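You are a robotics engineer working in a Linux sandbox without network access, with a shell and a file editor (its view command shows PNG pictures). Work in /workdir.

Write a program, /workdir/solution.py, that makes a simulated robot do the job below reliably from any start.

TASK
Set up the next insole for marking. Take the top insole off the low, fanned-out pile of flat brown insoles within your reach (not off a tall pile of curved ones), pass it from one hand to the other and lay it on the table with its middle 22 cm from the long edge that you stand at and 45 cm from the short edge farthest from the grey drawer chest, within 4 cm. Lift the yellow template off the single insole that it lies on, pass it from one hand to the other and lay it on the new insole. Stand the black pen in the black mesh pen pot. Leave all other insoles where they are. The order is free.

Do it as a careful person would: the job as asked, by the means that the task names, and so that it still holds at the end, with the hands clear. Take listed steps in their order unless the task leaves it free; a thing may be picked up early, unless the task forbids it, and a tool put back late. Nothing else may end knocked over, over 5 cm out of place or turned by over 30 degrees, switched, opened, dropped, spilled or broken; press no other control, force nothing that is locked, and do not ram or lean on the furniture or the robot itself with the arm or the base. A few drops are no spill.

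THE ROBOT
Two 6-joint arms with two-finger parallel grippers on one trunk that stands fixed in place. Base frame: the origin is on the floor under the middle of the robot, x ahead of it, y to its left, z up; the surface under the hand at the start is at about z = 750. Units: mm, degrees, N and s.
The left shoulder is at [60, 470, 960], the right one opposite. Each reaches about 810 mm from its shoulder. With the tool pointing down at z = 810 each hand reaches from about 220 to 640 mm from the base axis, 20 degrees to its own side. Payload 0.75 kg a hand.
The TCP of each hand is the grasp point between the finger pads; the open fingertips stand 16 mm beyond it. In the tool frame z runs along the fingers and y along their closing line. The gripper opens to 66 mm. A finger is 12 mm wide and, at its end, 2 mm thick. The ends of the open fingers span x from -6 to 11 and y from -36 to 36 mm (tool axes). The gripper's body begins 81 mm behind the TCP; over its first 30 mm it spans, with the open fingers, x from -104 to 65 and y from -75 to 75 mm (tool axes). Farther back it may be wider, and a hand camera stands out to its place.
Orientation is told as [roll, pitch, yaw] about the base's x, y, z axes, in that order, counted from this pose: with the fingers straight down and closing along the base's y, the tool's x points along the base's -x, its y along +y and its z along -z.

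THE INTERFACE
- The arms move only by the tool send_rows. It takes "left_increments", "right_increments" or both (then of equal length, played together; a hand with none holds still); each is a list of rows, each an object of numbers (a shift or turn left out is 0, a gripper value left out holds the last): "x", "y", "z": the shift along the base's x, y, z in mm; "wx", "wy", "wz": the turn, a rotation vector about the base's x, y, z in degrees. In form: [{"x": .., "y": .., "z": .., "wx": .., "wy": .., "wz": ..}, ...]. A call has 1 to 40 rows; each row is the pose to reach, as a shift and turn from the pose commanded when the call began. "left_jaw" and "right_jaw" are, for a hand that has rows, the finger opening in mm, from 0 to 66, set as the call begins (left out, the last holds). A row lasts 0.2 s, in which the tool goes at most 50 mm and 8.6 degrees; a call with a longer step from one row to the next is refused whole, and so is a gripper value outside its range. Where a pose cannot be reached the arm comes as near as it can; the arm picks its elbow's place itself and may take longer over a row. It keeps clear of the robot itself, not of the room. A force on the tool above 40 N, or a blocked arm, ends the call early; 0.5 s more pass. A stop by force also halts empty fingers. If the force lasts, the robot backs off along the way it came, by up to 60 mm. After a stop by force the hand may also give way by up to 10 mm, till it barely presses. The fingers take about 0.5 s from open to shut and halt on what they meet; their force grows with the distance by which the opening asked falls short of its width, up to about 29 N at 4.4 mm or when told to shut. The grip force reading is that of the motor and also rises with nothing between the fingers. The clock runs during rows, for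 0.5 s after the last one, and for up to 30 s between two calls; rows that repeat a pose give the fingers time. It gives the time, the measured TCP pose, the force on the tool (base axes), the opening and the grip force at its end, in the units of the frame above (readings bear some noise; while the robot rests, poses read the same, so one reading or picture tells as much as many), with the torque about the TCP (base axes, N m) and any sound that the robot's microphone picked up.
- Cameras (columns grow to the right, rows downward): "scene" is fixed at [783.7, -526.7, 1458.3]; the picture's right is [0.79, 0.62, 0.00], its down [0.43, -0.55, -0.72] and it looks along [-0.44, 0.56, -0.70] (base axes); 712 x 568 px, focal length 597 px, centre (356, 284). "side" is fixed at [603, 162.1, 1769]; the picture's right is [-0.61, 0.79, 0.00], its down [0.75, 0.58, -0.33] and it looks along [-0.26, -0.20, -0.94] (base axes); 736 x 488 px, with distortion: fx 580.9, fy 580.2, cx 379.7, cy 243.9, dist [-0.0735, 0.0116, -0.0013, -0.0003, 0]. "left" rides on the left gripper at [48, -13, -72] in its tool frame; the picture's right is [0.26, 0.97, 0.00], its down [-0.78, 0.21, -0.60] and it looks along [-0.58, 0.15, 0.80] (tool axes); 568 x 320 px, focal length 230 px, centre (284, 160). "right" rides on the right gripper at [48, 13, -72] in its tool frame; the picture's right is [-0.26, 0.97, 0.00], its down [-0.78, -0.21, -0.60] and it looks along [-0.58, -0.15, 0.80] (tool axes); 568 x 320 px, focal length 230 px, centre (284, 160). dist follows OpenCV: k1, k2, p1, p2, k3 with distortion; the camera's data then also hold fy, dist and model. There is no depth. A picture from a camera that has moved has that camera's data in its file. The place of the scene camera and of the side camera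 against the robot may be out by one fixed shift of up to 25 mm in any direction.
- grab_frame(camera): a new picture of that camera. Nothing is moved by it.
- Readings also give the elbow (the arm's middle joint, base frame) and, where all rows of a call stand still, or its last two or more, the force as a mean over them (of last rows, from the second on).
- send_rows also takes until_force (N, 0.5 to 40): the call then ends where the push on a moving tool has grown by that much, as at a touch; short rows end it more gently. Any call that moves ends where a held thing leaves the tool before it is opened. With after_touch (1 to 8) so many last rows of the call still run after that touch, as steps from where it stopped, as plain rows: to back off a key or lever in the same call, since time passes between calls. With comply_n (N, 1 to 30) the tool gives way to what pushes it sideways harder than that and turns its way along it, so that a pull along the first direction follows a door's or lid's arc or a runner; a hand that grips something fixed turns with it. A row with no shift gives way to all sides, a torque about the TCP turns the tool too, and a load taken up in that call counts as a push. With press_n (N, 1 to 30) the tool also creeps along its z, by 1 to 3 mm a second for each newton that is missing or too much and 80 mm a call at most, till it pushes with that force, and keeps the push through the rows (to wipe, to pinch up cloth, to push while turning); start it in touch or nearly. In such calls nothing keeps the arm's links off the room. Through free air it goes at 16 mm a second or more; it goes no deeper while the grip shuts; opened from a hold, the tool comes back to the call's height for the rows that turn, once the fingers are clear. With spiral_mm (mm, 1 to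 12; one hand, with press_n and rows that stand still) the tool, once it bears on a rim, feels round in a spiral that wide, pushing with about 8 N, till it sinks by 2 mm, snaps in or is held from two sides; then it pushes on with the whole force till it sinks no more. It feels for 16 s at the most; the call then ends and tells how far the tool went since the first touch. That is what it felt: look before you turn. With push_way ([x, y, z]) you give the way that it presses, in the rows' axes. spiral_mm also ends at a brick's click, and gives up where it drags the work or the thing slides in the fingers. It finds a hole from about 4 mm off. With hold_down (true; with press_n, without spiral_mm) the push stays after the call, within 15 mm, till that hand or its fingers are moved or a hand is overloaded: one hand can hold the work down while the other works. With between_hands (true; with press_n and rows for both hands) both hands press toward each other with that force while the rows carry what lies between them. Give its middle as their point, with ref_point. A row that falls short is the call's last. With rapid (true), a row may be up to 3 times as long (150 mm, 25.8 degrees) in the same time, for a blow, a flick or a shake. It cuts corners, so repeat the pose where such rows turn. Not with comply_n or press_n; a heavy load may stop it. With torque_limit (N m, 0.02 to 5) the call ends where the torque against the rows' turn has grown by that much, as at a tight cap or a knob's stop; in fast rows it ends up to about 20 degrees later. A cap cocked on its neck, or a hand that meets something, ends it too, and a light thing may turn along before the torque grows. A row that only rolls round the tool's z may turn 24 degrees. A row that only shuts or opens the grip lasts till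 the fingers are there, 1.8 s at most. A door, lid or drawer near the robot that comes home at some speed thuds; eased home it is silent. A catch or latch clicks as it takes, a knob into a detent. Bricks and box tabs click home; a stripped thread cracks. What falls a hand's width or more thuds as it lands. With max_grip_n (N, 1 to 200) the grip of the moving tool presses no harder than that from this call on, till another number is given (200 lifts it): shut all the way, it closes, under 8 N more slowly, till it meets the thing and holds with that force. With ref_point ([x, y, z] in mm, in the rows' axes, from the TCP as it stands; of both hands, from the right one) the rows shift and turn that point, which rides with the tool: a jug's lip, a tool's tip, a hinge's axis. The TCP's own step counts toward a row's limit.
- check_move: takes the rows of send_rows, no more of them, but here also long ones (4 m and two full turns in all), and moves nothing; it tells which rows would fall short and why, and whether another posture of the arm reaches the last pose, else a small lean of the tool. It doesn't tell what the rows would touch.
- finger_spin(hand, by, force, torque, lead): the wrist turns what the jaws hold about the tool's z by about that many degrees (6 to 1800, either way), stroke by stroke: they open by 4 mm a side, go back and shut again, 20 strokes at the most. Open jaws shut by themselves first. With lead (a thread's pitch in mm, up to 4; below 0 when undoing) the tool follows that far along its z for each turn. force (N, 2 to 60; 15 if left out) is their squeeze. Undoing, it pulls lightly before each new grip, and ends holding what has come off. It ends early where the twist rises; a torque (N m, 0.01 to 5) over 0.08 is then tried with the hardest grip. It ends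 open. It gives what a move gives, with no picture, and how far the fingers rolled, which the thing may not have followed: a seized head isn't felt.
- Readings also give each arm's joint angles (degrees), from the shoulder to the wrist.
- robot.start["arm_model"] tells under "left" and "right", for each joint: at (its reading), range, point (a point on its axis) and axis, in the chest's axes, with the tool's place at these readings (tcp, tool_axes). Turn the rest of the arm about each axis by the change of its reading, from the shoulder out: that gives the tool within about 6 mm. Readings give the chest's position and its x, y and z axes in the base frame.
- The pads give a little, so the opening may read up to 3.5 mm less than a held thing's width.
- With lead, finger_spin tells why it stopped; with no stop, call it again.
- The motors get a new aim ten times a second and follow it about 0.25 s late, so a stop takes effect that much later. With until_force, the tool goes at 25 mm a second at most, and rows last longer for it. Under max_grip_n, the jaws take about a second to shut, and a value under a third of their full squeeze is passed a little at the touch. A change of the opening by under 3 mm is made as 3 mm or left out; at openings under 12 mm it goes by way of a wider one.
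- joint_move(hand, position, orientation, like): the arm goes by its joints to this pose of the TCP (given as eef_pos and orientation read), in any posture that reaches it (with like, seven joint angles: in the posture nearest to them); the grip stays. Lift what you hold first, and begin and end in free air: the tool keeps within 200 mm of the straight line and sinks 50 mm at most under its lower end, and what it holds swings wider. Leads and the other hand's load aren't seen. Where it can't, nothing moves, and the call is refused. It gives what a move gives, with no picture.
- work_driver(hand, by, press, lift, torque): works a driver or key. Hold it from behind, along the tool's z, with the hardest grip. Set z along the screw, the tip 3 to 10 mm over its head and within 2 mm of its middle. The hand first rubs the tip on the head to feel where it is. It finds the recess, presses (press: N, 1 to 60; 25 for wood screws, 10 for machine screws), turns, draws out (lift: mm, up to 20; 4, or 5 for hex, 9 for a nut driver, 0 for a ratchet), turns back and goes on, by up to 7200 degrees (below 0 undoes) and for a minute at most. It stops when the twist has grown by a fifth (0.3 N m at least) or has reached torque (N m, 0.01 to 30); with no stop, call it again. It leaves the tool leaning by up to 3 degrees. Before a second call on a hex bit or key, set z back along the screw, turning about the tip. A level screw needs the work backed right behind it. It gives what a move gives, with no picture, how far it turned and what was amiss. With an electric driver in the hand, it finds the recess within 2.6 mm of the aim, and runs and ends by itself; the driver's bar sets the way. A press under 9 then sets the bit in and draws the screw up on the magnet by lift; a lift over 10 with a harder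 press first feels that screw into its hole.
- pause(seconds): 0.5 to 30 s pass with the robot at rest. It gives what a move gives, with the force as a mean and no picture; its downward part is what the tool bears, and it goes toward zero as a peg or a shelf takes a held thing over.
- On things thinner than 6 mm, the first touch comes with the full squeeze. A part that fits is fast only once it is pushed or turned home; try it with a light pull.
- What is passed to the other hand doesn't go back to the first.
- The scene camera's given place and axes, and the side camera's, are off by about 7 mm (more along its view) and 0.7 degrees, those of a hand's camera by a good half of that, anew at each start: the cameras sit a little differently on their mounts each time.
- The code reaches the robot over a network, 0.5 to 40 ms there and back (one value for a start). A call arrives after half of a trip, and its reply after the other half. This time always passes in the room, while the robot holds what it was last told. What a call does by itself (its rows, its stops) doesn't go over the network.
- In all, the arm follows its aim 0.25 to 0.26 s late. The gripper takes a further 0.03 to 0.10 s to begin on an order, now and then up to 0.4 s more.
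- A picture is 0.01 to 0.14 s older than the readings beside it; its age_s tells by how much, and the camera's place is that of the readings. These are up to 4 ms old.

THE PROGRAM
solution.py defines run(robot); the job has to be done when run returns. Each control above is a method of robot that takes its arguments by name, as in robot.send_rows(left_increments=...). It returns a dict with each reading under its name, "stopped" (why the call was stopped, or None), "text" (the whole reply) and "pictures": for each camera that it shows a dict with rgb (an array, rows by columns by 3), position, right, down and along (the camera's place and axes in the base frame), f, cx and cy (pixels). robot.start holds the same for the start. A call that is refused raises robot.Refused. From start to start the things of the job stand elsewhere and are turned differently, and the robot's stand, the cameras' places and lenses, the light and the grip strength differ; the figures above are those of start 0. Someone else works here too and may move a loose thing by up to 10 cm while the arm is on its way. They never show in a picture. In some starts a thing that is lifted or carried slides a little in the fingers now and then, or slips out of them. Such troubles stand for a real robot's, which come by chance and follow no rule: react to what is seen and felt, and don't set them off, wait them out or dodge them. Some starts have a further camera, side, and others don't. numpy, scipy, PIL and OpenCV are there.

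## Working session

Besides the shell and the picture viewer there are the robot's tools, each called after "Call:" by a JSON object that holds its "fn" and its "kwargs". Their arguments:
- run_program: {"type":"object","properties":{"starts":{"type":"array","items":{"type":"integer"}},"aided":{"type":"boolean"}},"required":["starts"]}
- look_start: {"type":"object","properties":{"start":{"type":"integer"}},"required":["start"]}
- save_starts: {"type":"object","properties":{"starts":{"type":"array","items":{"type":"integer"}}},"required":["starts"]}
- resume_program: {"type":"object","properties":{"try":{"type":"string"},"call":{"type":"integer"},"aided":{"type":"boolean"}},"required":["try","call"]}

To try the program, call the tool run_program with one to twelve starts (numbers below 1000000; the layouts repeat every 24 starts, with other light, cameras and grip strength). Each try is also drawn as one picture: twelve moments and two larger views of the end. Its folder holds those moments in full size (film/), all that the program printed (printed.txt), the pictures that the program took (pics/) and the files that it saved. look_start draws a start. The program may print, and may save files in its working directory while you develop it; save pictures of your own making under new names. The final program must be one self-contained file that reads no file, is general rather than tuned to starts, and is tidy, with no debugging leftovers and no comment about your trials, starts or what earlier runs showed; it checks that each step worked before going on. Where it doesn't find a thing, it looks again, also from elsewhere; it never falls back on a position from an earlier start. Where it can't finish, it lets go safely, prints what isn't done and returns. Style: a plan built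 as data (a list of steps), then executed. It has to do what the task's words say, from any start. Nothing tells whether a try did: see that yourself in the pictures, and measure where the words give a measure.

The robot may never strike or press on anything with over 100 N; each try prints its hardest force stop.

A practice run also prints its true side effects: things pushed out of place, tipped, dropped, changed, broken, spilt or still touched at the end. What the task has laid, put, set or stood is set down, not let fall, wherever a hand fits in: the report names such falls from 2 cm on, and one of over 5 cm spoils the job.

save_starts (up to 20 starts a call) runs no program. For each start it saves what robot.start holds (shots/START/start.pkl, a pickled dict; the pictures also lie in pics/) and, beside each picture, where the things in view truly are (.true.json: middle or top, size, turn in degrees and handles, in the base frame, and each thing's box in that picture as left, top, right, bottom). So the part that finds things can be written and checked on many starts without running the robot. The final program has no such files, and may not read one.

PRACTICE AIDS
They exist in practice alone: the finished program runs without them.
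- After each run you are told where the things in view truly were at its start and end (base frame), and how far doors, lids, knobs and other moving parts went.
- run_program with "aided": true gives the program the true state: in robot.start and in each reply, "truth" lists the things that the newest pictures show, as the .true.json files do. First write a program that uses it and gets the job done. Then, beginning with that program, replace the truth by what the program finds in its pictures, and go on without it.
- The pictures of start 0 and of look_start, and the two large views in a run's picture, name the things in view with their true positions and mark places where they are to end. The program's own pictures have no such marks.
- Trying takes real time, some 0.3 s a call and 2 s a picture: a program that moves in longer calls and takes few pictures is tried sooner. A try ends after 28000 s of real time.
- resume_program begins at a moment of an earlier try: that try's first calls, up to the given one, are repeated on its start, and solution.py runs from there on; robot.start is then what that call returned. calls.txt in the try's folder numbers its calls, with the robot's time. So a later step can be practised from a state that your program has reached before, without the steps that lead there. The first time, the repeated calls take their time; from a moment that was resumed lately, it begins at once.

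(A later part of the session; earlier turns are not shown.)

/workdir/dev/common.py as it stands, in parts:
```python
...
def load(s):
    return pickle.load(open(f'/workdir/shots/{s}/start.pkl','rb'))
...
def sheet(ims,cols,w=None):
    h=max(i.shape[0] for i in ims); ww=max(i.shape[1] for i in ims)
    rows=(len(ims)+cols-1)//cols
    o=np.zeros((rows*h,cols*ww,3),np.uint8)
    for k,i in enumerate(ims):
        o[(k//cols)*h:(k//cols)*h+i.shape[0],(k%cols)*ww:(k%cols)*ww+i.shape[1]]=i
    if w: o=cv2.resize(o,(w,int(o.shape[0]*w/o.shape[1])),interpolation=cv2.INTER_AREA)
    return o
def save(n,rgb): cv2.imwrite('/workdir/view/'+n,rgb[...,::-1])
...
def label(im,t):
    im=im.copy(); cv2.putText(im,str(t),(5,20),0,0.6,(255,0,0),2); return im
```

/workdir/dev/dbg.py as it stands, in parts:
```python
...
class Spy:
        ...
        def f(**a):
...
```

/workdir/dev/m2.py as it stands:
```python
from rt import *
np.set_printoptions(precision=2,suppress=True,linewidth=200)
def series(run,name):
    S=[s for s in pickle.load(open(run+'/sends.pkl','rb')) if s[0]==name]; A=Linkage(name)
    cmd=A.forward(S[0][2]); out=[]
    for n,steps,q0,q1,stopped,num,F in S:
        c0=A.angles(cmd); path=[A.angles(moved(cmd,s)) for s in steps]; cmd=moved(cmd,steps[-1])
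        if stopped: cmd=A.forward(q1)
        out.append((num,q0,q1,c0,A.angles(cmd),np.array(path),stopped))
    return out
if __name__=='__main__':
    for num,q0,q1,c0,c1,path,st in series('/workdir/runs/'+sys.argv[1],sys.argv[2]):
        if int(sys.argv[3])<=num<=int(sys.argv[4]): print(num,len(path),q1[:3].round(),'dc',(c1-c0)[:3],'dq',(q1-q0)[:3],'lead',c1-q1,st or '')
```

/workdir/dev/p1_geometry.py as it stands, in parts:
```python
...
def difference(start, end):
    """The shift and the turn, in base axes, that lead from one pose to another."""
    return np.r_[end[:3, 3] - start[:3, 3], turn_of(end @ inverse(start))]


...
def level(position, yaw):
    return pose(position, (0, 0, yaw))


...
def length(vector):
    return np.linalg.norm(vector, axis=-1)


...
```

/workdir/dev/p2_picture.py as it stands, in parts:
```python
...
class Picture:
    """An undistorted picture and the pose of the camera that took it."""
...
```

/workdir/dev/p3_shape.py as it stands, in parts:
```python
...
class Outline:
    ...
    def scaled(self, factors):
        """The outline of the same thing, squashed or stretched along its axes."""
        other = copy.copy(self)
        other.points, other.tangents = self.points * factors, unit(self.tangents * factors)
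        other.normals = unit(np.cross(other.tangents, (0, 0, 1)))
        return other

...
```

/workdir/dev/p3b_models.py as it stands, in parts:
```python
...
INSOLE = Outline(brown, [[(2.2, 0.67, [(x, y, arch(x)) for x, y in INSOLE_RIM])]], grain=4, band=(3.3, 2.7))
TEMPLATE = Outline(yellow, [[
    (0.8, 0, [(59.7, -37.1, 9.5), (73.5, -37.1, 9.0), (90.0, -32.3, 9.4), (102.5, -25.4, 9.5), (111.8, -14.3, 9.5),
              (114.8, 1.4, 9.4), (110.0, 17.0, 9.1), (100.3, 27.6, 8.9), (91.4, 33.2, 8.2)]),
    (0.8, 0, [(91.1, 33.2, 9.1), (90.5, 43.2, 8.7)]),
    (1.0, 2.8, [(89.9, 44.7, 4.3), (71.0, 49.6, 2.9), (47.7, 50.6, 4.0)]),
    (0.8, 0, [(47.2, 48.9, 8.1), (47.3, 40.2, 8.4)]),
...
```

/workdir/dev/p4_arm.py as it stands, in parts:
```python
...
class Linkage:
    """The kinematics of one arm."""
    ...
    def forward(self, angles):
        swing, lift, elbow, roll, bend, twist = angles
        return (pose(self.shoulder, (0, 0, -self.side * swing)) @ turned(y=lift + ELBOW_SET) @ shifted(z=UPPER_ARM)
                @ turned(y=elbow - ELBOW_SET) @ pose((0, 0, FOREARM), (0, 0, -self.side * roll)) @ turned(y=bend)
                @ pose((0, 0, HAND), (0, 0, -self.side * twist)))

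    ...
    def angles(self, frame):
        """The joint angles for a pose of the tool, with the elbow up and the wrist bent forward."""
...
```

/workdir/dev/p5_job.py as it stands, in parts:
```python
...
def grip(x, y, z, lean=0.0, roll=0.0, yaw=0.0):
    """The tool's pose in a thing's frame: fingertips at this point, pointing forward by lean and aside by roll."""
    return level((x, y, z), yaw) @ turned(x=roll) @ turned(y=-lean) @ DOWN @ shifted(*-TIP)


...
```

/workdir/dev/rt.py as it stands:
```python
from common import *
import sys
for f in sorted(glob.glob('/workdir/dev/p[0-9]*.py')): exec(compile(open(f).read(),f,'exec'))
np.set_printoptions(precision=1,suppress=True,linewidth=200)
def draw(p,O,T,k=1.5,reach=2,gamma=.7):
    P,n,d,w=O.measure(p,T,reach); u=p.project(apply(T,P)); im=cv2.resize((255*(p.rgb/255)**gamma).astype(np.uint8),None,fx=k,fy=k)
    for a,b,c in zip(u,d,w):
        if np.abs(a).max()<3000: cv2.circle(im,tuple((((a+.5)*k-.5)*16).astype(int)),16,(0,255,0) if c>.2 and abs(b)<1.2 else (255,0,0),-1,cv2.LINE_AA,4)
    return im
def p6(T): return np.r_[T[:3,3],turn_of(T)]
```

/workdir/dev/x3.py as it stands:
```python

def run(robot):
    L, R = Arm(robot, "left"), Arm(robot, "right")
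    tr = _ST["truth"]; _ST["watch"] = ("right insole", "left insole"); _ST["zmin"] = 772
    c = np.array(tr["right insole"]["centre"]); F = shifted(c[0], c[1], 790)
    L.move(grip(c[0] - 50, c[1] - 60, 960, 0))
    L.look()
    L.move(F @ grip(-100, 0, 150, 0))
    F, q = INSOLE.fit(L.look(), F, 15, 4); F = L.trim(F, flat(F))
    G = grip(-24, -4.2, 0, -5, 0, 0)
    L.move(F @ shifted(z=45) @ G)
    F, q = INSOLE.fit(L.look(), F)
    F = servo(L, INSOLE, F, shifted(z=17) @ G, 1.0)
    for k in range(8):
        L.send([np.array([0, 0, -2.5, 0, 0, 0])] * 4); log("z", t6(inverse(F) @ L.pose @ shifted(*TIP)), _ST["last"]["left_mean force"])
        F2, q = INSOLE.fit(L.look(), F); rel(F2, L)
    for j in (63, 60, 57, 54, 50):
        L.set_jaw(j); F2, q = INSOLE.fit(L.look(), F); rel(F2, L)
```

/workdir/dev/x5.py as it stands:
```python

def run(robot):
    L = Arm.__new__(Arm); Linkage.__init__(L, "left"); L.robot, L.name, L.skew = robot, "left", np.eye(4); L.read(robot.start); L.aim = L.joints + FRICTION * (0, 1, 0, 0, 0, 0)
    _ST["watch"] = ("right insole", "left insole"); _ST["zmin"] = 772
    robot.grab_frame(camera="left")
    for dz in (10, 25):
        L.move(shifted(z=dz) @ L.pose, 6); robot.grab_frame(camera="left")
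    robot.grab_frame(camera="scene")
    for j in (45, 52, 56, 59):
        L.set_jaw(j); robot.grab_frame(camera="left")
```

```bash
cd /workdir/dev && cat > m3.py <<'EOF'
from m2 import *
for run in sorted(glob.glob('/workdir/runs/017*')):
  for name in ('left','right'):
    S=series(run,name); out=[]
    for j in range(6):
        b=[]; last=None
        for num,q0,q1,c0,c1,path,st in S:
            dq=q1-q0; big=np.abs(dq[:3]).max()>6 or st
            if big: last=None
            if abs(dq[j])>0.25 and not big:
                s=np.sign(dq[j])
                if last is not None and last[0]!=s: b.append(((c1-q1)[j]-last[1])*s/2)
                last=(s,(c1-q1)[j])
        out.append('%5.2f±%.2f(%2d)'%(np.median(b),np.std(b),len(b)) if b else '      -      ')
    print(run[-7:],name[0],*out)
EOF
python3 m3.py
```

```text
start10 l       -             -        0.34±0.00( 1)  0.13±0.00( 1)  0.11±0.09( 2)  0.10±0.21( 4)
start10 r       -        1.14±0.15( 2)  0.47±0.23( 2)  0.06±0.08( 3)  0.03±0.20( 3)  0.04±0.02( 2)
start11 l       -        1.39±0.00( 1)  0.17±0.14( 7) -0.05±0.12( 4)  0.06±0.10( 8)  0.10±0.12( 3)
start11 r  0.12±0.03( 4)  1.16±0.14( 3)  0.38±0.14( 4)  0.05±0.15( 5)  0.15±0.10( 4) -0.15±0.10( 8)
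_start4 l       -        0.96±0.00( 1)  0.12±0.03( 2)  0.03±0.00( 1) -0.06±0.01( 2)       -      
_start4 r  0.13±0.03( 4)  1.37±0.06( 2)  0.39±0.17( 4) -0.04±0.10( 9)  0.15±0.01( 3) -0.05±0.09( 3)
_start5 l       -        1.04±0.06( 4)  0.19±0.19( 6)  0.14±0.04( 2)  0.04±0.05( 6)  0.07±0.00( 1)
_start5 r       -        1.12±0.06( 2)  0.44±0.04( 4) -0.02±0.16( 4)  0.14±0.24( 4)  0.13±0.19( 3)
_start8 l       -        1.23±0.13( 4)  0.25±0.11( 6)  0.09±0.01( 3) -0.00±0.17( 6)  0.07±0.13(10)
_start8 r  0.09±0.05( 4)  1.26±0.05( 3)  0.34±0.06( 5) -0.05±0.11( 9)  0.11±0.03( 3) -0.10±0.13(13)
_start9 l  0.07±0.05( 2)  1.01±0.34( 3)  0.25±0.19( 6)  0.05±0.06( 8)  0.05±0.16( 4)  0.03±0.04( 3)
_start9 r  0.14±0.00( 1)  1.25±0.10( 6)  0.34±0.15( 8) -0.12±0.17(10)  0.16±0.02( 2) -0.05±0.19(11)
```

```bash
cd /workdir/dev && cat > m4.py <<'EOF'
from m2 import *
from scipy.optimize import minimize
D=[(name,series(run,name),[s for s in pickle.load(open(run+'/sends.pkl','rb')) if s[0]==name]) for run in sorted(glob.glob('/workdir/runs/017*')) for name in('left','right')]
def ev(F,mode,show=False,only=None):
    E=[];Q=[]
    for name,S,raw in D:
        if only and name!=only: continue
        A=Linkage(name); l=np.zeros(6)
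        for (num,q0,q1,c0,c1,path,st),r in zip(S,raw):
            l0=l.copy(); dq=np.zeros(6); prev=c0
            for c in path:
                l=l+c-prev; prev=c; over=l-np.clip(l,-F,F); dq+=over; l-=over
            act=q1-q0; size=length(difference(A.forward(q0),A.forward(q0+dq))[:3])
            steps=r[1]; touch=(len(steps)==3 and abs(steps[-1][2]+4)<.01) or not steps.any()
            if 3<size<45 and not st and not touch:
                E.append(difference(A.forward(q0+dq),A.forward(q1))); Q.append(act-dq)
            meas=np.clip(l0+(c1-c0)-act,-F,F)
            if mode=='meas': l=meas
            if mode=='hyb': l=np.where(np.abs(dq)>0.3,l,meas)
            if mode=='half': l=(l+meas)/2
            if st: l=np.zeros(6)
    E=np.array(E); Q=np.array(Q)
    if show: print(mode,F,len(E),'med',np.median(np.abs(E),0),'p90',np.percentile(np.abs(E),90,0),'bias',np.median(Q,0))
    return np.mean(np.minimum(length(E[:,:3]),6))
for F in ([0.2,0.92,0.55,0.2,0.25,0.12],[0.11,1.17,0.29,0.04,0.09,0.04],[0.13,1.1,0.35,0.1,0.12,0.05],[0.13,1.25,0.35,0.1,0.12,0.05]):
    for m in('model','meas','hyb','half'): print(round(ev(np.array(F),m,True),2))
EOF
python3 m4.py | paste - - | sed -E 's/ +/ /g' | cut -c1-230
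```

```text
model [0.2 0.92 0.55 0.2 0.25 0.12] 198 med [1.11 0.94 1.81 0.23 0.23 0.17] p90 [2.23 2.4 6.81 0.64 0.62 0.44] bias [ 0. 0.07 -0. -0.01 -0.05 0.01]	3.22
meas [0.2 0.92 0.55 0.2 0.25 0.12] 217 med [1.21 1.09 2.12 0.25 0.24 0.15] p90 [2.69 3.09 6.97 0.68 0.65 0.48] bias [ 0.01 0.15 -0.02 -0.03 -0.05 -0. ]	3.55
hyb [0.2 0.92 0.55 0.2 0.25 0.12] 204 med [1. 0.92 1.75 0.19 0.22 0.15] p90 [2.38 2.61 6.58 0.67 0.59 0.44] bias [-0. 0.09 -0.03 -0.02 -0.01 -0.01]	3.15
half [0.2 0.92 0.55 0.2 0.25 0.12] 205 med [1.08 0.93 1.78 0.21 0.22 0.14] p90 [2.14 2.45 6.49 0.64 0.64 0.41] bias [ 0. 0.1 -0.02 -0.04 -0.05 0.01]	3.16
model [0.11 1.17 0.29 0.04 0.09 0.04] 201 med [0.76 0.79 1.42 0.19 0.18 0.15] p90 [1.67 2.08 4.18 0.47 0.47 0.41] bias [ 0. 0.04 -0.01 0. -0.02 0. ]	2.52
meas [0.11 1.17 0.29 0.04 0.09 0.04] 210 med [0.86 0.94 1.74 0.22 0.18 0.15] p90 [2.3 2.52 4.63 0.57 0.49 0.41] bias [ 0. 0.12 -0. 0.01 -0.02 -0.02]	2.97
hyb [0.11 1.17 0.29 0.04 0.09 0.04] 203 med [0.77 0.8 1.39 0.2 0.16 0.15] p90 [1.81 2.36 3.88 0.5 0.46 0.41] bias [-0. 0.04 -0.01 0.01 -0.02 0.01]	2.51
half [0.11 1.17 0.29 0.04 0.09 0.04] 205 med [0.76 0.79 1.17 0.19 0.16 0.15] p90 [1.75 2.12 3.95 0.49 0.45 0.41] bias [ 0. 0.07 -0.01 0.01 -0.02 0. ]	2.49
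model [0.13 1.1 0.35 0.1 0.12 0.05] 200 med [0.68 0.74 1.27 0.18 0.17 0.15] p90 [1.6 1.98 4.53 0.48 0.52 0.43] bias [ 0. 0.05 -0.01 -0.01 -0.03 0.01]	2.46
meas [0.13 1.1 0.35 0.1 0.12 0.05] 215 med [0.87 0.92 1.73 0.2 0.18 0.15] p90 [2.11 2.45 5.04 0.55 0.49 0.43] bias [ 0.01 0.14 -0. 0. -0.03 0. ]	2.94
hyb [0.13 1.1 0.35 0.1 0.12 0.05] 202 med [0.7 0.77 1.25 0.18 0.16 0.16] p90 [1.64 1.98 4.07 0.49 0.47 0.43] bias [ 0. 0.06 -0.02 -0. -0.02 0.01]	2.43
half [0.13 1.1 0.35 0.1 0.12 0.05] 207 med [0.75 0.79 1.29 0.19 0.15 0.15] p90 [1.57 1.95 4.4 0.5 0.45 0.41] bias [ 0. 0.09 -0.02 -0.01 -0.01 0. ]	2.48
model [0.13 1.25 0.35 0.1 0.12 0.05] 190 med [0.65 0.73 1.26 0.18 0.17 0.15] p90 [1.61 2.12 4.01 0.48 0.48 0.44] bias [ 0. 0.02 -0. -0.02 -0.02 0. ]	2.38
meas [0.13 1.25 0.35 0.1 0.12 0.05] 204 med [0.85 0.95 1.74 0.2 0.16 0.15] p90 [2.21 2.45 5.26 0.54 0.46 0.43] bias [ 0. 0.1 0. -0.01 -0.04 -0. ]	2.98
hyb [0.13 1.25 0.35 0.1 0.12 0.05] 192 med [0.7 0.76 1.25 0.18 0.16 0.16] p90 [1.72 2.32 3.92 0.49 0.44 0.43] bias [ 0. 0.02 -0. -0.01 -0.02 0.01]	2.43
half [0.13 1.25 0.35 0.1 0.12 0.05] 195 med [0.73 0.79 1.25 0.19 0.15 0.14] p90 [1.58 1.94 3.66 0.48 0.42 0.41] bias [ 0. 0.03 -0.01 -0.02 -0.02 0.01]	2.37
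```

```bash
cd /workdir/dev && grep -n "grip(" x1.py x2.py x3.py x4.py x5.py | cut -c1-170; cd ../runs; for r in 008_start1 009_start1 010_start13 010_start2 011_start13 012_start2; do echo $r; grep -h "rel\|jaw" $r/log.txt | sed -E 's/ +/ /g' | cut -c1-90 | head -12; done
```

```text
x1.py:2:def grip(x, y, z, lean, roll=0.0, yaw=0.0):
x1.py:10:    R.move(grip(300, -330, 950, 0))
x1.py:11:    L.move(grip(c[0] - 50, c[1] - 60, 960, 0))
x1.py:13:    L.move(F @ grip(-90, 0, 150, 0))
x1.py:15:    G = grip(-14, -4.7, 0.5, -10, 2, 2)
x1.py:33:    G = grip(-54, -2.5, 1.0, 45, 0, -2)
x1.py:48:    L.move(grip(c[0] - 50, c[1], 960, 0))
x2.py:6:    R.move(grip(300, -330, 950, 0))
x2.py:7:    L.move(grip(c[0] - 50, c[1] - 60, 960, 0))
x2.py:9:    L.move(F @ grip(-100, 0, 150, 0))
x2.py:11:    G = grip(-50, -2.7, 1.5, -5, 2, 0)
x2.py:31:        if L.room(F @ grip(x, y, z, lean, roll, yaw)) < 10: continue
x2.py:32:        L.move(F @ grip(x, y, z, lean, roll, yaw)); F, q = INSOLE.fit(L.look(), F, 8, 2)
x2.py:34:    L.move(shifted(z=80) @ L.pose); L.move(grip(c[0] - 50, c[1], 960, 0))
x2.py:35:    R.move(F @ grip(-100, -40, 150, 0)); R.look(); log("cal", R.calibrated, difference(R.told_mount, R.mount))
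x2.py:36:    R.move(F @ grip(-110, 0, 130, 0)); F, q = INSOLE.fit(R.look(), F, 15, 4); F = R.trim(F, flat(F))
x2.py:38:        if R.room(F @ grip(x, y, z, lean, roll, yaw)) < 10: continue
x2.py:39:        R.move(F @ grip(x, y, z, lean, roll, yaw)); F, q = INSOLE.fit(R.look(), F, 8, 2)
x2.py:41:        G = grip(x, y, 0.5, 0, 0, 0)
x3.py:6:    L.move(grip(c[0] - 50, c[1] - 60, 960, 0))
x3.py:8:    L.move(F @ grip(-100, 0, 150, 0))
x3.py:10:    G = grip(-24, -4.2, 0, -5, 0, 0)
x4.py:6:    L.move(grip(c[0] - 50, c[1] - 60, 960, 0))
x4.py:8:    L.move(F @ grip(-100, 0, 150, 0))
008_start1
[12 t=11] rel [-23.5 -4.6 15.1 -0.5 4.8 0.3]
[14 t=12] rel [-22.7 -5.4 12.3 0.9 4.4 0.3]
[16 t=14] rel [-22.6 -5.4 9.9 -0.5 4.8 0.3]
[18 t=15] rel [-21.5 -6. 8.8 -0.4 4.6 0.2]
[20 t=17] rel [-21.1 -6.5 6.9 -0.6 4.4 0.3]
[22 t=18] rel [-20.7 -6.5 6.5 -0.2 4.5 0.2]
[24 t=20] rel [-20.7 -6.6 6.5 -0.2 4.2 0.4]
[26 t=21] rel [-20.4 -6.5 6.5 -0.2 4.3 0.4]
[27 t=23] l jaw 63 -> 63.5 1.6 moved [-0.1 -0.1 -0.7 -0.1 -0. -0.1]
[28 t=23] rel [-20.1 -5.3 6.6 -0.6 4.3 0.3]
[29 t=25] l jaw 60 -> 60.8 1.7 moved [-0.1 0.4 -0.1 0.2 0.1 -0. ]
[30 t=25] rel [-20. -4. 6.6 -0.6 4.4 0.2]
009_start1
010_start13
[13 t=14] rel [-48.2 -2.9 2.3 0.3 5.2 -0. ]
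[14 t=16] l jaw 0 -> 39.2 28.9 moved [-0.6 1.3 -0.8 0.5 -0. -0. ]
010_start2
[11 t=13] rel [-54.5 -0.8 2.2 0.9 5.7 -0.3]
[12 t=15] l jaw 0 -> 39.7 28.4 moved [ 0.3 2.3 -0.9 -0. -0.1 0. ]
011_start13
[7 t=22] l jaw 45 -> 45.0 0.2 moved [ 0.4 -0.8 2. -0.2 -0.3 0.1]
[9 t=23] l jaw 52 -> 51.8 0.0 moved [ 0.3 -0.3 0.5 0.2 -0.2 0.1]
[11 t=25] l jaw 56 -> 56.2 0.1 moved [ 0.1 -0.3 0.9 0. 0. -0.1]
[13 t=26] l jaw 59 -> 59.0 0.1 moved [ 0.1 -0.1 0.5 0. 0. 0. ]
012_start2
[11 t=13] rel [-52.9 -0.6 1.9 0.6 5.5 0. ]
[12 t=15] l jaw 0 -> 40.9 27.8 moved [ 0.9 0.1 -0.7 -0.4 -0.2 -0. ]
[19 t=26] l jaw 66 -> 65.7 0.1 moved [-0.5 -5.2 -2.5 -1.1 -0.4 -0.3]
```

```bash
cd /workdir/runs && for s in 8 9 11; do echo "-- $s"; awk '/== take template/{f=1} /== hand_over|== recover/{f=0} f' 017_start$s/log.txt | grep "rel\|jaw\|truth" | sed -E 's/ +/ /g; s/ins\([^)]*\)//; s/pen\(.*//' | cut -c1-90 | tail -16 | grep -v "rel.* [25][0-9]\.[0-9] .* .* .*\]"; done; echo; awk '/== lay template/{f=1} f' 017_start9/log.txt | sed -E 's/ +/ /g; s/pen\(.*//' | cut -c1-150; grep -n "fit tpl" 017_start4/log.txt | head -4 | cut -c1-150
```

```text
-- 8
[116 t=173] rel [-21.9 3.3 8.6 -0.2 4.9 -0.3]
[118 t=175] rel [-21.5 2.3 9.8 -0.2 4.9 0.1]
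[120 t=176] rel [-20.6 1. 7. -0.4 4.5 0.2]
[133 t=197] rel [-20.9 2.4 9.6 -0.5 4.9 -0.1]
[135 t=198] rel [-21.5 2. 9.7 -0.1 4.6 -0.1]
[137 t=200] truth  tem(315,75,758 y-5 t3) 
[137 t=200] rel [-21.3 1.2 7. -0.3 5. 0.3]
[150 t=221] rel [-22.3 2.8 10.4 -0.3 5.1 -0.1]
[152 t=222] rel [-22.2 4. 8.6 0.2 5. -0.1]
[154 t=224] truth  tem(316,73,758 y-5 t3) 
[154 t=224] rel [-22.2 3.4 7. -0.1 5.1 0.3]
[155 t=226] l jaw 0 -> 34.3 33.4 moved [ 0.9 -1. -0.3 -0.3 -0.1 -0.3]
-- 9
[125 t=183] rel [-21.3 2.5 10.7 -0. 4.5 0.2]
[127 t=184] rel [-21. 3.5 10.2 0.1 4.9 0.1]
[129 t=186] truth  tem(315,25,758 y-5 t3) 
[129 t=186] rel [-23.6 5.8 6.3 0.3 5.9 -0.1]
[130 t=188] l jaw 0 -> 34.2 31.0 moved [-0.4 -0.3 -0.3 -0. 0. -0.1]
-- 11
[125 t=188] rel [-23.2 3.3 10. 0.1 5. -0. ]
[127 t=190] rel [-22.2 3.9 9. 0.2 5.4 -0.1]
[129 t=191] truth  tem(415,25,758 y-5 t3) 
[129 t=191] rel [-23.4 4.8 6.1 0.5 5.5 0. ]
[130 t=194] l jaw 0 -> 34.1 33.2 moved [ 0.3 -0.2 -0.7 0. -0.3 0.1]

[157 t=225] == lay template
[158 t=225] truth ins(487,-163,756 y23 t0) tem(422,46,818 y15 t0) 
[158 t=225] fit tpl pic 158 [401.8 58.7 813.3 -0.6 0.1 16.1] d [-0.4 0.4 0.2 0.3 0.5 -0.5] q=0.64
[159 t=228] r move 244 -> [ 398.9 -193.6 824.4 8.9 -45.3 20.7] err [-3.8 1.7 0.5 0.3 1. 0.3] F [6.7, 10.4, -11.6] op 38.9
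[160 t=228] truth ins(487,-163,756 y23 t0) tem(504,-165,817 y22 t2) 
[160 t=228] fit ins pic 160 [ 466.6 -157.2 743.4 -1.5 2.3 23.2] d [-19.5 2.7 -11. -1.9 1.9 1.5] q=0.83
[161 t=230] r move 39 -> [ 380.3 -193. 788.3 9.5 -45.2 22. ] err [-1.8 -1.8 4.4 0. 0.4 0.3] F [2.6, 2.7, 7.0] op 38.9
[162 t=230] truth ins(487,-163,756 y23 t0) tem(486,-164,787 y23 t2) 
[162 t=230] fit tpl pic 162 [ 464. -158.7 771.9 -0.6 3.7 23.2] d [-0.3 -0.2 -5.3 -1.3 3.1 -0.3] q=0.53
[163 t=232] r move 18 -> [ 379.9 -193.7 775.1 10.2 -48.5 22.1] err [-1.5 -1.8 -2.1 -0.1 0.2 0.5] F [3.7, 3.3, 6.0] op 38.9
[167 t=236] TROUBLE the right hand cannot reach that far
[167 t=236] r move 1 -> [ 378.8 -194.6 767.2 10.6 -49.6 23.1] err [ 0. 0. -0.8 0. 0. 0. ] F [-9.2, -7.1, 24.0] op 38.9
[167 t=236] == recover
[167 t=236] TROUBLE the right hand cannot reach that far
[167 t=236] r move 1 -> [ 378.8 -194.6 767.2 10.6 -49.6 23.1] err [ 0. 0. -0.8 0. 0. 0. ] F [-9.2, -7.1, 24.0] op 38.9
180:[115 t=172]   fit tpl pic 115 [393.8 179.  754.2   1.1   0.6  -3.8] d [17.8  1.8  2.2  1.1  0.5  2.2] q=0.20
181:[115 t=172]   fit tpl pic 115 [412.8 176.2 752.7  -0.5   0.4  -5.4] d [ 1.7 -0.1  0.7 -0.4  0.4  0.6] q=0.57
182:[115 t=172]   fit tpl pic 115 [412.3 176.4 754.9   0.6   0.3  -5.4] d [  9.2   0.1 -17.1   0.6   0.3   0.6] q=0.59
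183:[115 t=172]   fit tpl pic 115 [288.  194.4 762.7   1.3  -1.2 171.5] d [ 4.9  2.1 -9.3  0.8  0.8 -2.4] q=0.31
```

```bash
cd /workdir/runs && for s in 8 9 11; do echo "-- $s"; awk '/== stand_pen/{f=1} /== check_pen/{f=0} /found pen pot/{l=$0} f{if(l)print l; l=""; print}' 017_start$s/log.txt | sed -E 's/ +/ /g; s/ins\(.*pen\(/pen(/' | cut -c1-140; done
```

```text
-- 8
[26 t=42] found pen pot [ 587.6 -311.5 752.5 0. -0. -0. ] skew [ 0.5 1.8 -0. ] cal True
[26 t=42] == stand_pen
[27 t=46] r move 49 -> [ 589.6 -308.2 1016.7 -85.5 17.1 134.9] err [ 2.7 0.5 -1.7 -0.4 0.8 1.3] F [0.7, -0.3, 5.2] op 8.1
[28 t=48] r move 12 -> [ 589.6 -308.2 1003.7 -85.5 17.1 134.9] err [ 0.1 -0.5 -0.5 -0.1 -0.2 0.6] F [2.5, -0.3, 5.5] op 8.1
[29 t=48] truth pen(603,-318,953 y-60 t85) pot(590,-311,799 y10 t0)
[29 t=48] fit pot pic 29 [ 573.8 -315. 753.7 -2.4 2.3 -0. ] d [-13.7 -3.5 1.2 -2.4 2.3 -0. ] q=0.83
[30 t=51] r move 107 -> [ 589.6 -308.2 895.7 -85.5 17.1 134.9] err [-3.1 -1.6 -3.2 -0.5 0.5 0.3] F [1.2, -0.4, 5.1] op 8.1
[37 t=59] r move 1 -> [ 586.8 -310.4 877.2 -86.3 17.7 134.8] err [-0.3 -0.2 -0.4 -0. 0.1 -0.1] F [0.9, -0.8, -7.7] op 8.1
[37 t=59] touch_down 16.100000000000023 [ 586.5 -310.6 876.8 -86.1 17.9 134.8]
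[38 t=61] r jaw 45 -> 45.1 0.0 moved [ 0. 0.1 0.5 0.1 -0. -0. ]
[39 t=64] r move 45 -> [ 548.9 -294.5 896.2 -86.1 17.7 134.7] err [-3.3 -2.9 -5. -0.7 0.7 -0.1] F [13.0, 7.0, -9.1] op 45.1
[40 t=65] r move 80 -> [ 545.6 -297.4 971.2 -85.6 18.8 135.4] err [-1.4 -0.2 -1.7 -0.3 0.3 -0.3] F [1.1, -0.3, -9.0] op 45.1
-- 9
[30 t=45] found pen pot [ 572.3 -343.3 753.6 0. -0. 0. ] skew [1.1 3. 0. ] cal True
[30 t=45] == stand_pen
[31 t=50] r move 50 -> [ 575. -342.9 1017.7 -83.9 19.1 132.7] err [ 1.7 1.1 -1.8 -0.5 1.3 1.7] F [1.0, 0.3, 4.0] op 8.1
[32 t=51] r move 11 -> [ 575. -342.9 1004.7 -83.9 19.1 132.7] err [ 1.1 0.2 0.7 0. -0.4 -0.1] F [2.7, -0.6, 4.7] op 8.1
[33 t=51] truth pen(591,-362,951 y-55 t87) pot(574,-342,799 y-176 t0)
[33 t=51] fit pot pic 33 [ 572.7 -343.3 754.2 -0. 0. 0. ] d [ 0.3 -0. 0.6 -0. 0. -0. ] q=0.09
[34 t=54] r move 109 -> [ 575. -342.9 896.7 -83.9 19.1 132.7] err [-2.5 -1.3 0.3 -0.1 -0.2 -0.1] F [2.7, -0.2, 5.5] op 8.1
[41 t=62] r move 1 -> [ 573.2 -343.6 879.3 -84.9 19.5 132.6] err [-0.5 -0.2 0.1 0. 0.1 -0.2] F [7.4, 5.0, -8.9] op 8.1
[41 t=62] touch_down 18.5 [ 572.7 -343.8 879.4 -84.6 19.6 132.5]
[42 t=65] r jaw 45 -> 45.2 0.1 moved [ 0.3 0.4 1.2 -0.1 -0.2 0.1]
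[43 t=67] r move 45 -> [ 536.2 -325.6 899.3 -84.9 19.6 132.4] err [-1.4 -0.4 -1.5 -0.6 0.3 0.1] F [11.3, 6.1, -9.9] op 45.2
[44 t=69] r move 80 -> [ 534.8 -326. 977.8 -84.9 20.3 132.8] err [ 0.4 1.5 1.8 0.1 -0.3 0.2] F [2.1, 1.8, -8.5] op 45.2
-- 11
[29 t=44] found pen pot [ 557.6 -325.7 752.5 0. 0. -0. ] skew [1.2 2. 0. ] cal True
[29 t=44] == stand_pen
[30 t=49] r move 24 -> [ 561.3 -325.9 1012.3 -96.8 19.7 127.2] err [ 2.1 1.3 0.6 -0.5 1. 1.6] F [3.0, 0.7, 4.7] op 8.1
[31 t=51] r move 14 -> [ 561.3 -325.9 999.3 -96.8 19.7 127.2] err [ 0. -0.4 1.8 -0.2 -0. 0.4] F [2.4, 0.2, 6.4] op 8.1
[32 t=51] truth pen(573,-347,951 y-34 t84) pot(556,-324,799 y-87 t0)
[32 t=51] fit pot pic 32 [ 556.3 -324.5 753.3 -0.4 0.1 -0. ] d [-1.3 1.2 0.8 -0.4 0.1 -0. ] q=0.11
[33 t=54] r move 110 -> [ 561.3 -325.9 891.3 -96.8 19.7 127.2] err [-1.5 -0.6 1.4 -0.1 -0.1 -0. ] F [-9.2, -8.1, 6.7] op 8.1
[40 t=62] r move 1 -> [ 561.5 -325.1 875. -97.9 20. 126.8] err [ 0. -0.2 -0.3 0.1 -0. -0.1] F [1.5, 0.5, -8.7] op 8.1
[40 t=62] touch_down 18.5 [ 561.5 -325.3 874.7 -97.8 20. 126.7]
[41 t=65] r jaw 45 -> 45.1 0.0 moved [ 0.1 -0.1 1.3 -0.1 -0.3 -0.1]
[42 t=67] r move 45 -> [ 521.6 -308. 887.2 -98.1 20.1 126.3] err [-2.1 -1.4 -3.9 -0.8 0.6 0. ] F [10.4, 6.6, -11.1] op 45.1
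[43 t=69] r move 80 -> [ 519.5 -309.4 963.3 -97.9 21.1 127.1] err [ 0. 2.6 0. 0.3 -0.2 0.4] F [-1.6, 0.6, -9.7] op 45.1
```

```bash
cd /workdir/dev && cat > mix.py <<'EOF'
from rt import *
ims=[]
for a in sys.argv[1:]:
    run,n=a.split(':'); F,M,PICS=pickle.load(open(glob.glob(f'/workdir/runs/{run}')[0]+'/fits.pkl','rb')); n=int(n)
    fs=[f for f in F if f[1]==n]
    if fs:
        name,num,raw,P,us,g,T,q,pts=max(fs,key=lambda f:f[7]); p=Picture(raw); p.pose=P; p.usable=us
        O={'ins':INSOLE,'tpl':TEMPLATE}.get(name) or globals()[name.upper()]
        if name=='ins': O=O.scaled(np.ptp(pts,axis=0)/np.ptp(O.points,axis=0))
        im=draw(p,O,T,1.15 if p.rgb.shape[0]==320 else .8)
        e=cv2.resize(us,im.shape[1::-1]); im[cv2.Canny(e*255,50,100)>0]=(0,0,255)
        if p.rgb.shape[0]==320: im=im[::-1,::-1]
    else:
        im=PICS[n]['rgb']
        im=cv2.resize(im[::-1,::-1],None,fx=1.15,fy=1.15) if im.shape[0]==320 else cv2.resize(im,None,fx=368/im.shape[0],fy=368/im.shape[0],interpolation=cv2.INTER_AREA)
    ims.append(label(np.ascontiguousarray(im),a))
save('z.png',sheet(ims,3 if len(ims)>4 else 2))
EOF
python3 mix.py 017_start8:29 017_start9:33 017_start9:30 017_start4:115 017_start9:160 017_start9:162
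```

```text
(no output)
```

View /workdir/view/z.png

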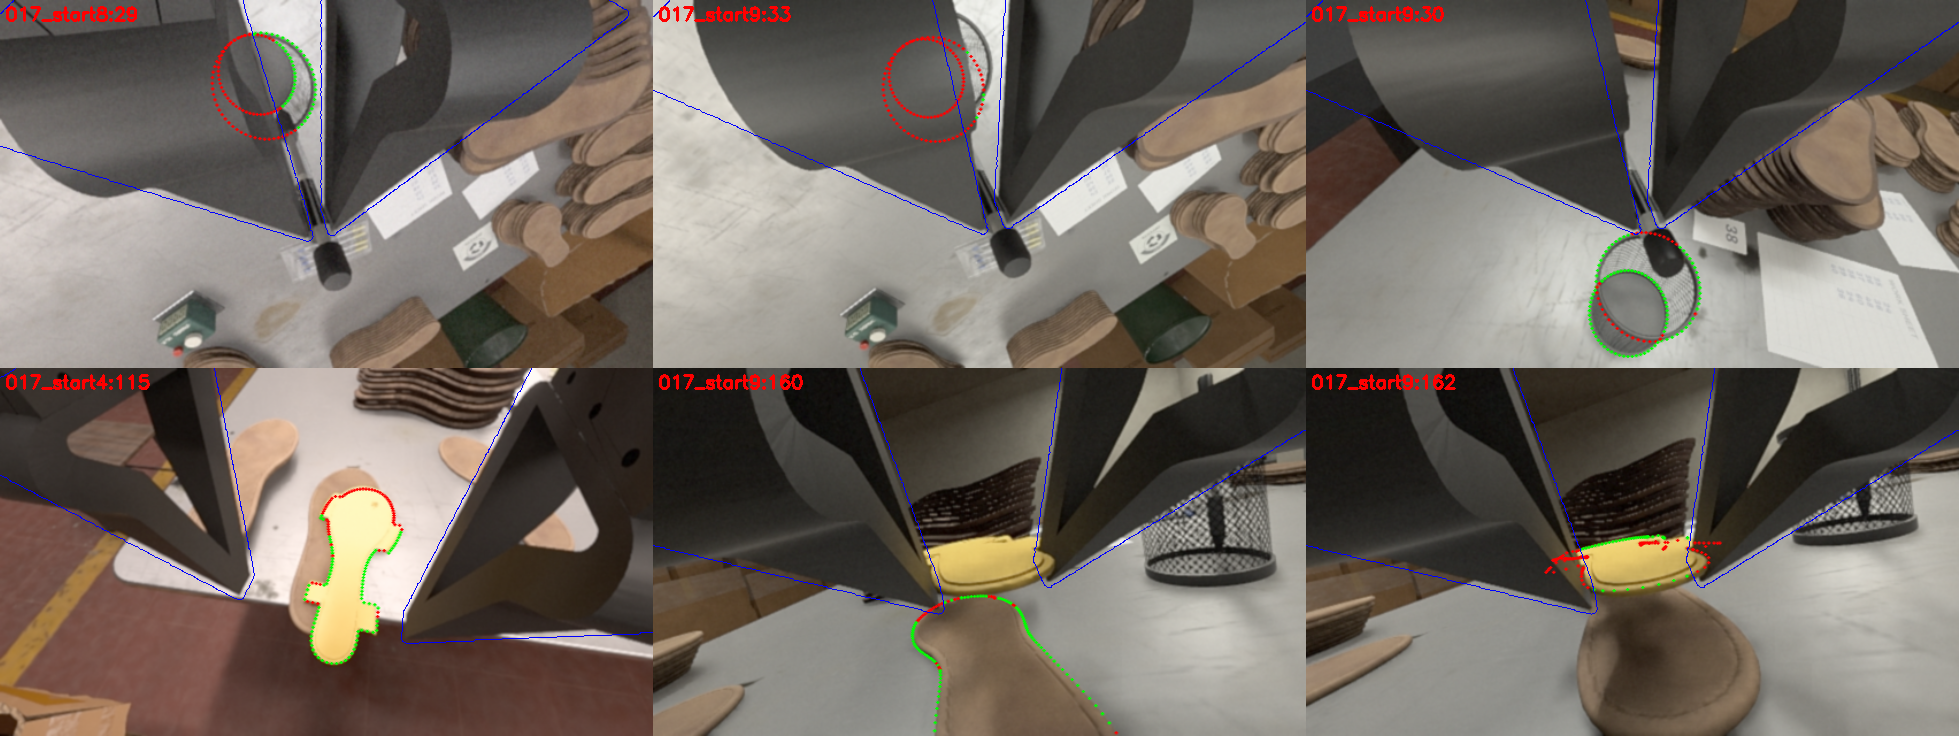

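```bash
cd /workdir/dev && cat > c1.py <<'EOF'
from m2 import *
S=series('/workdir/runs/017_start9','right')
for s in S[-8:]: print(s[0],s[2])
F,M,PICS=pickle.load(open('/workdir/runs/017_start4/fits.pkl','rb'))
im=PICS[115]['rgb'][::-1,::-1]
for x,y in((360,135),(350,150),(348,200),(335,280),(305,200),(345,105),(280,70),(400,120),(470,90),(340,60)): print((x,y),im[int(y/1.15),int(x/1.15)])
R=Linkage('right')
import calib
for o in ((0,-100),(0,-50),(0,0),(50,0),(100,50),(100,-100),(150,0),(150,-50)):
    print(o,[R.angles(level((470+o[0],-50+o[1],752),h)@grip(-98,-1,-3,45))[3:5].round() for h in (20,10,0,-15)])
EOF
python3 c1.py
```

```text
153 [ 75.46  39.    89.39 -63.4   41.3  103.35]
159 [  45.68   18.23  132.19 -136.31   19.23  154.5 ]
161 [  47.32   23.46  135.21 -147.59   26.4   166.64]
163 [  47.8    29.05  136.05 -153.65   35.5   173.23]
164 [  47.78   29.74  136.09 -154.26   36.25  173.84]
165 [  47.95   30.34  136.06 -154.38   37.17  174.04]
166 [  47.97   30.84  136.04 -154.9    37.99  174.38]
167 [  47.93   31.16  136.   -155.27   38.62  174.65]
(360, 135) [255 246 169]
(350, 150) [255 245 169]
(348, 200) [255 235 142]
(335, 280) [244 187  85]
(305, 200) [192 144 111]
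(345, 105) [196 146 111]
(280, 70) [220 165 127]
(400, 120) [220 201 191]
(470, 90) [198 148 112]
(340, 60) [198 181 173]
(0, -100) [array([-132.,   31.]), array([-107.,   34.]), array([-87.,  39.]), array([-65.,  50.])]
(0, -50) [array([-117.,   29.]), array([-94.,  34.]), array([-76.,  42.]), array([-59.,  55.])]
(0, 0) [array([-102.,   29.]), array([-82.,  36.]), array([-68.,  45.]), array([-54.,  61.])]
(50, 0) [array([-101.,   25.]), array([-81.,  33.]), array([-67.,  43.]), array([-53.,  60.])]
(100, 50) [array([-78.,  24.]), array([-66.,  35.]), array([-57.,  48.]), array([-47.,  72.])]
(100, -100) [array([-136.,   21.]), array([-107.,   26.]), array([-86.,  33.]), array([-65.,  47.])]
(150, 0) [array([-84.,  18.]), array([-70.,  29.]), array([-60.,  41.]), array([-49.,  62.])]
(150, -50) [array([-107.,   15.]), array([-84.,  25.]), array([-70.,  35.]), array([-55.,  53.])]
```

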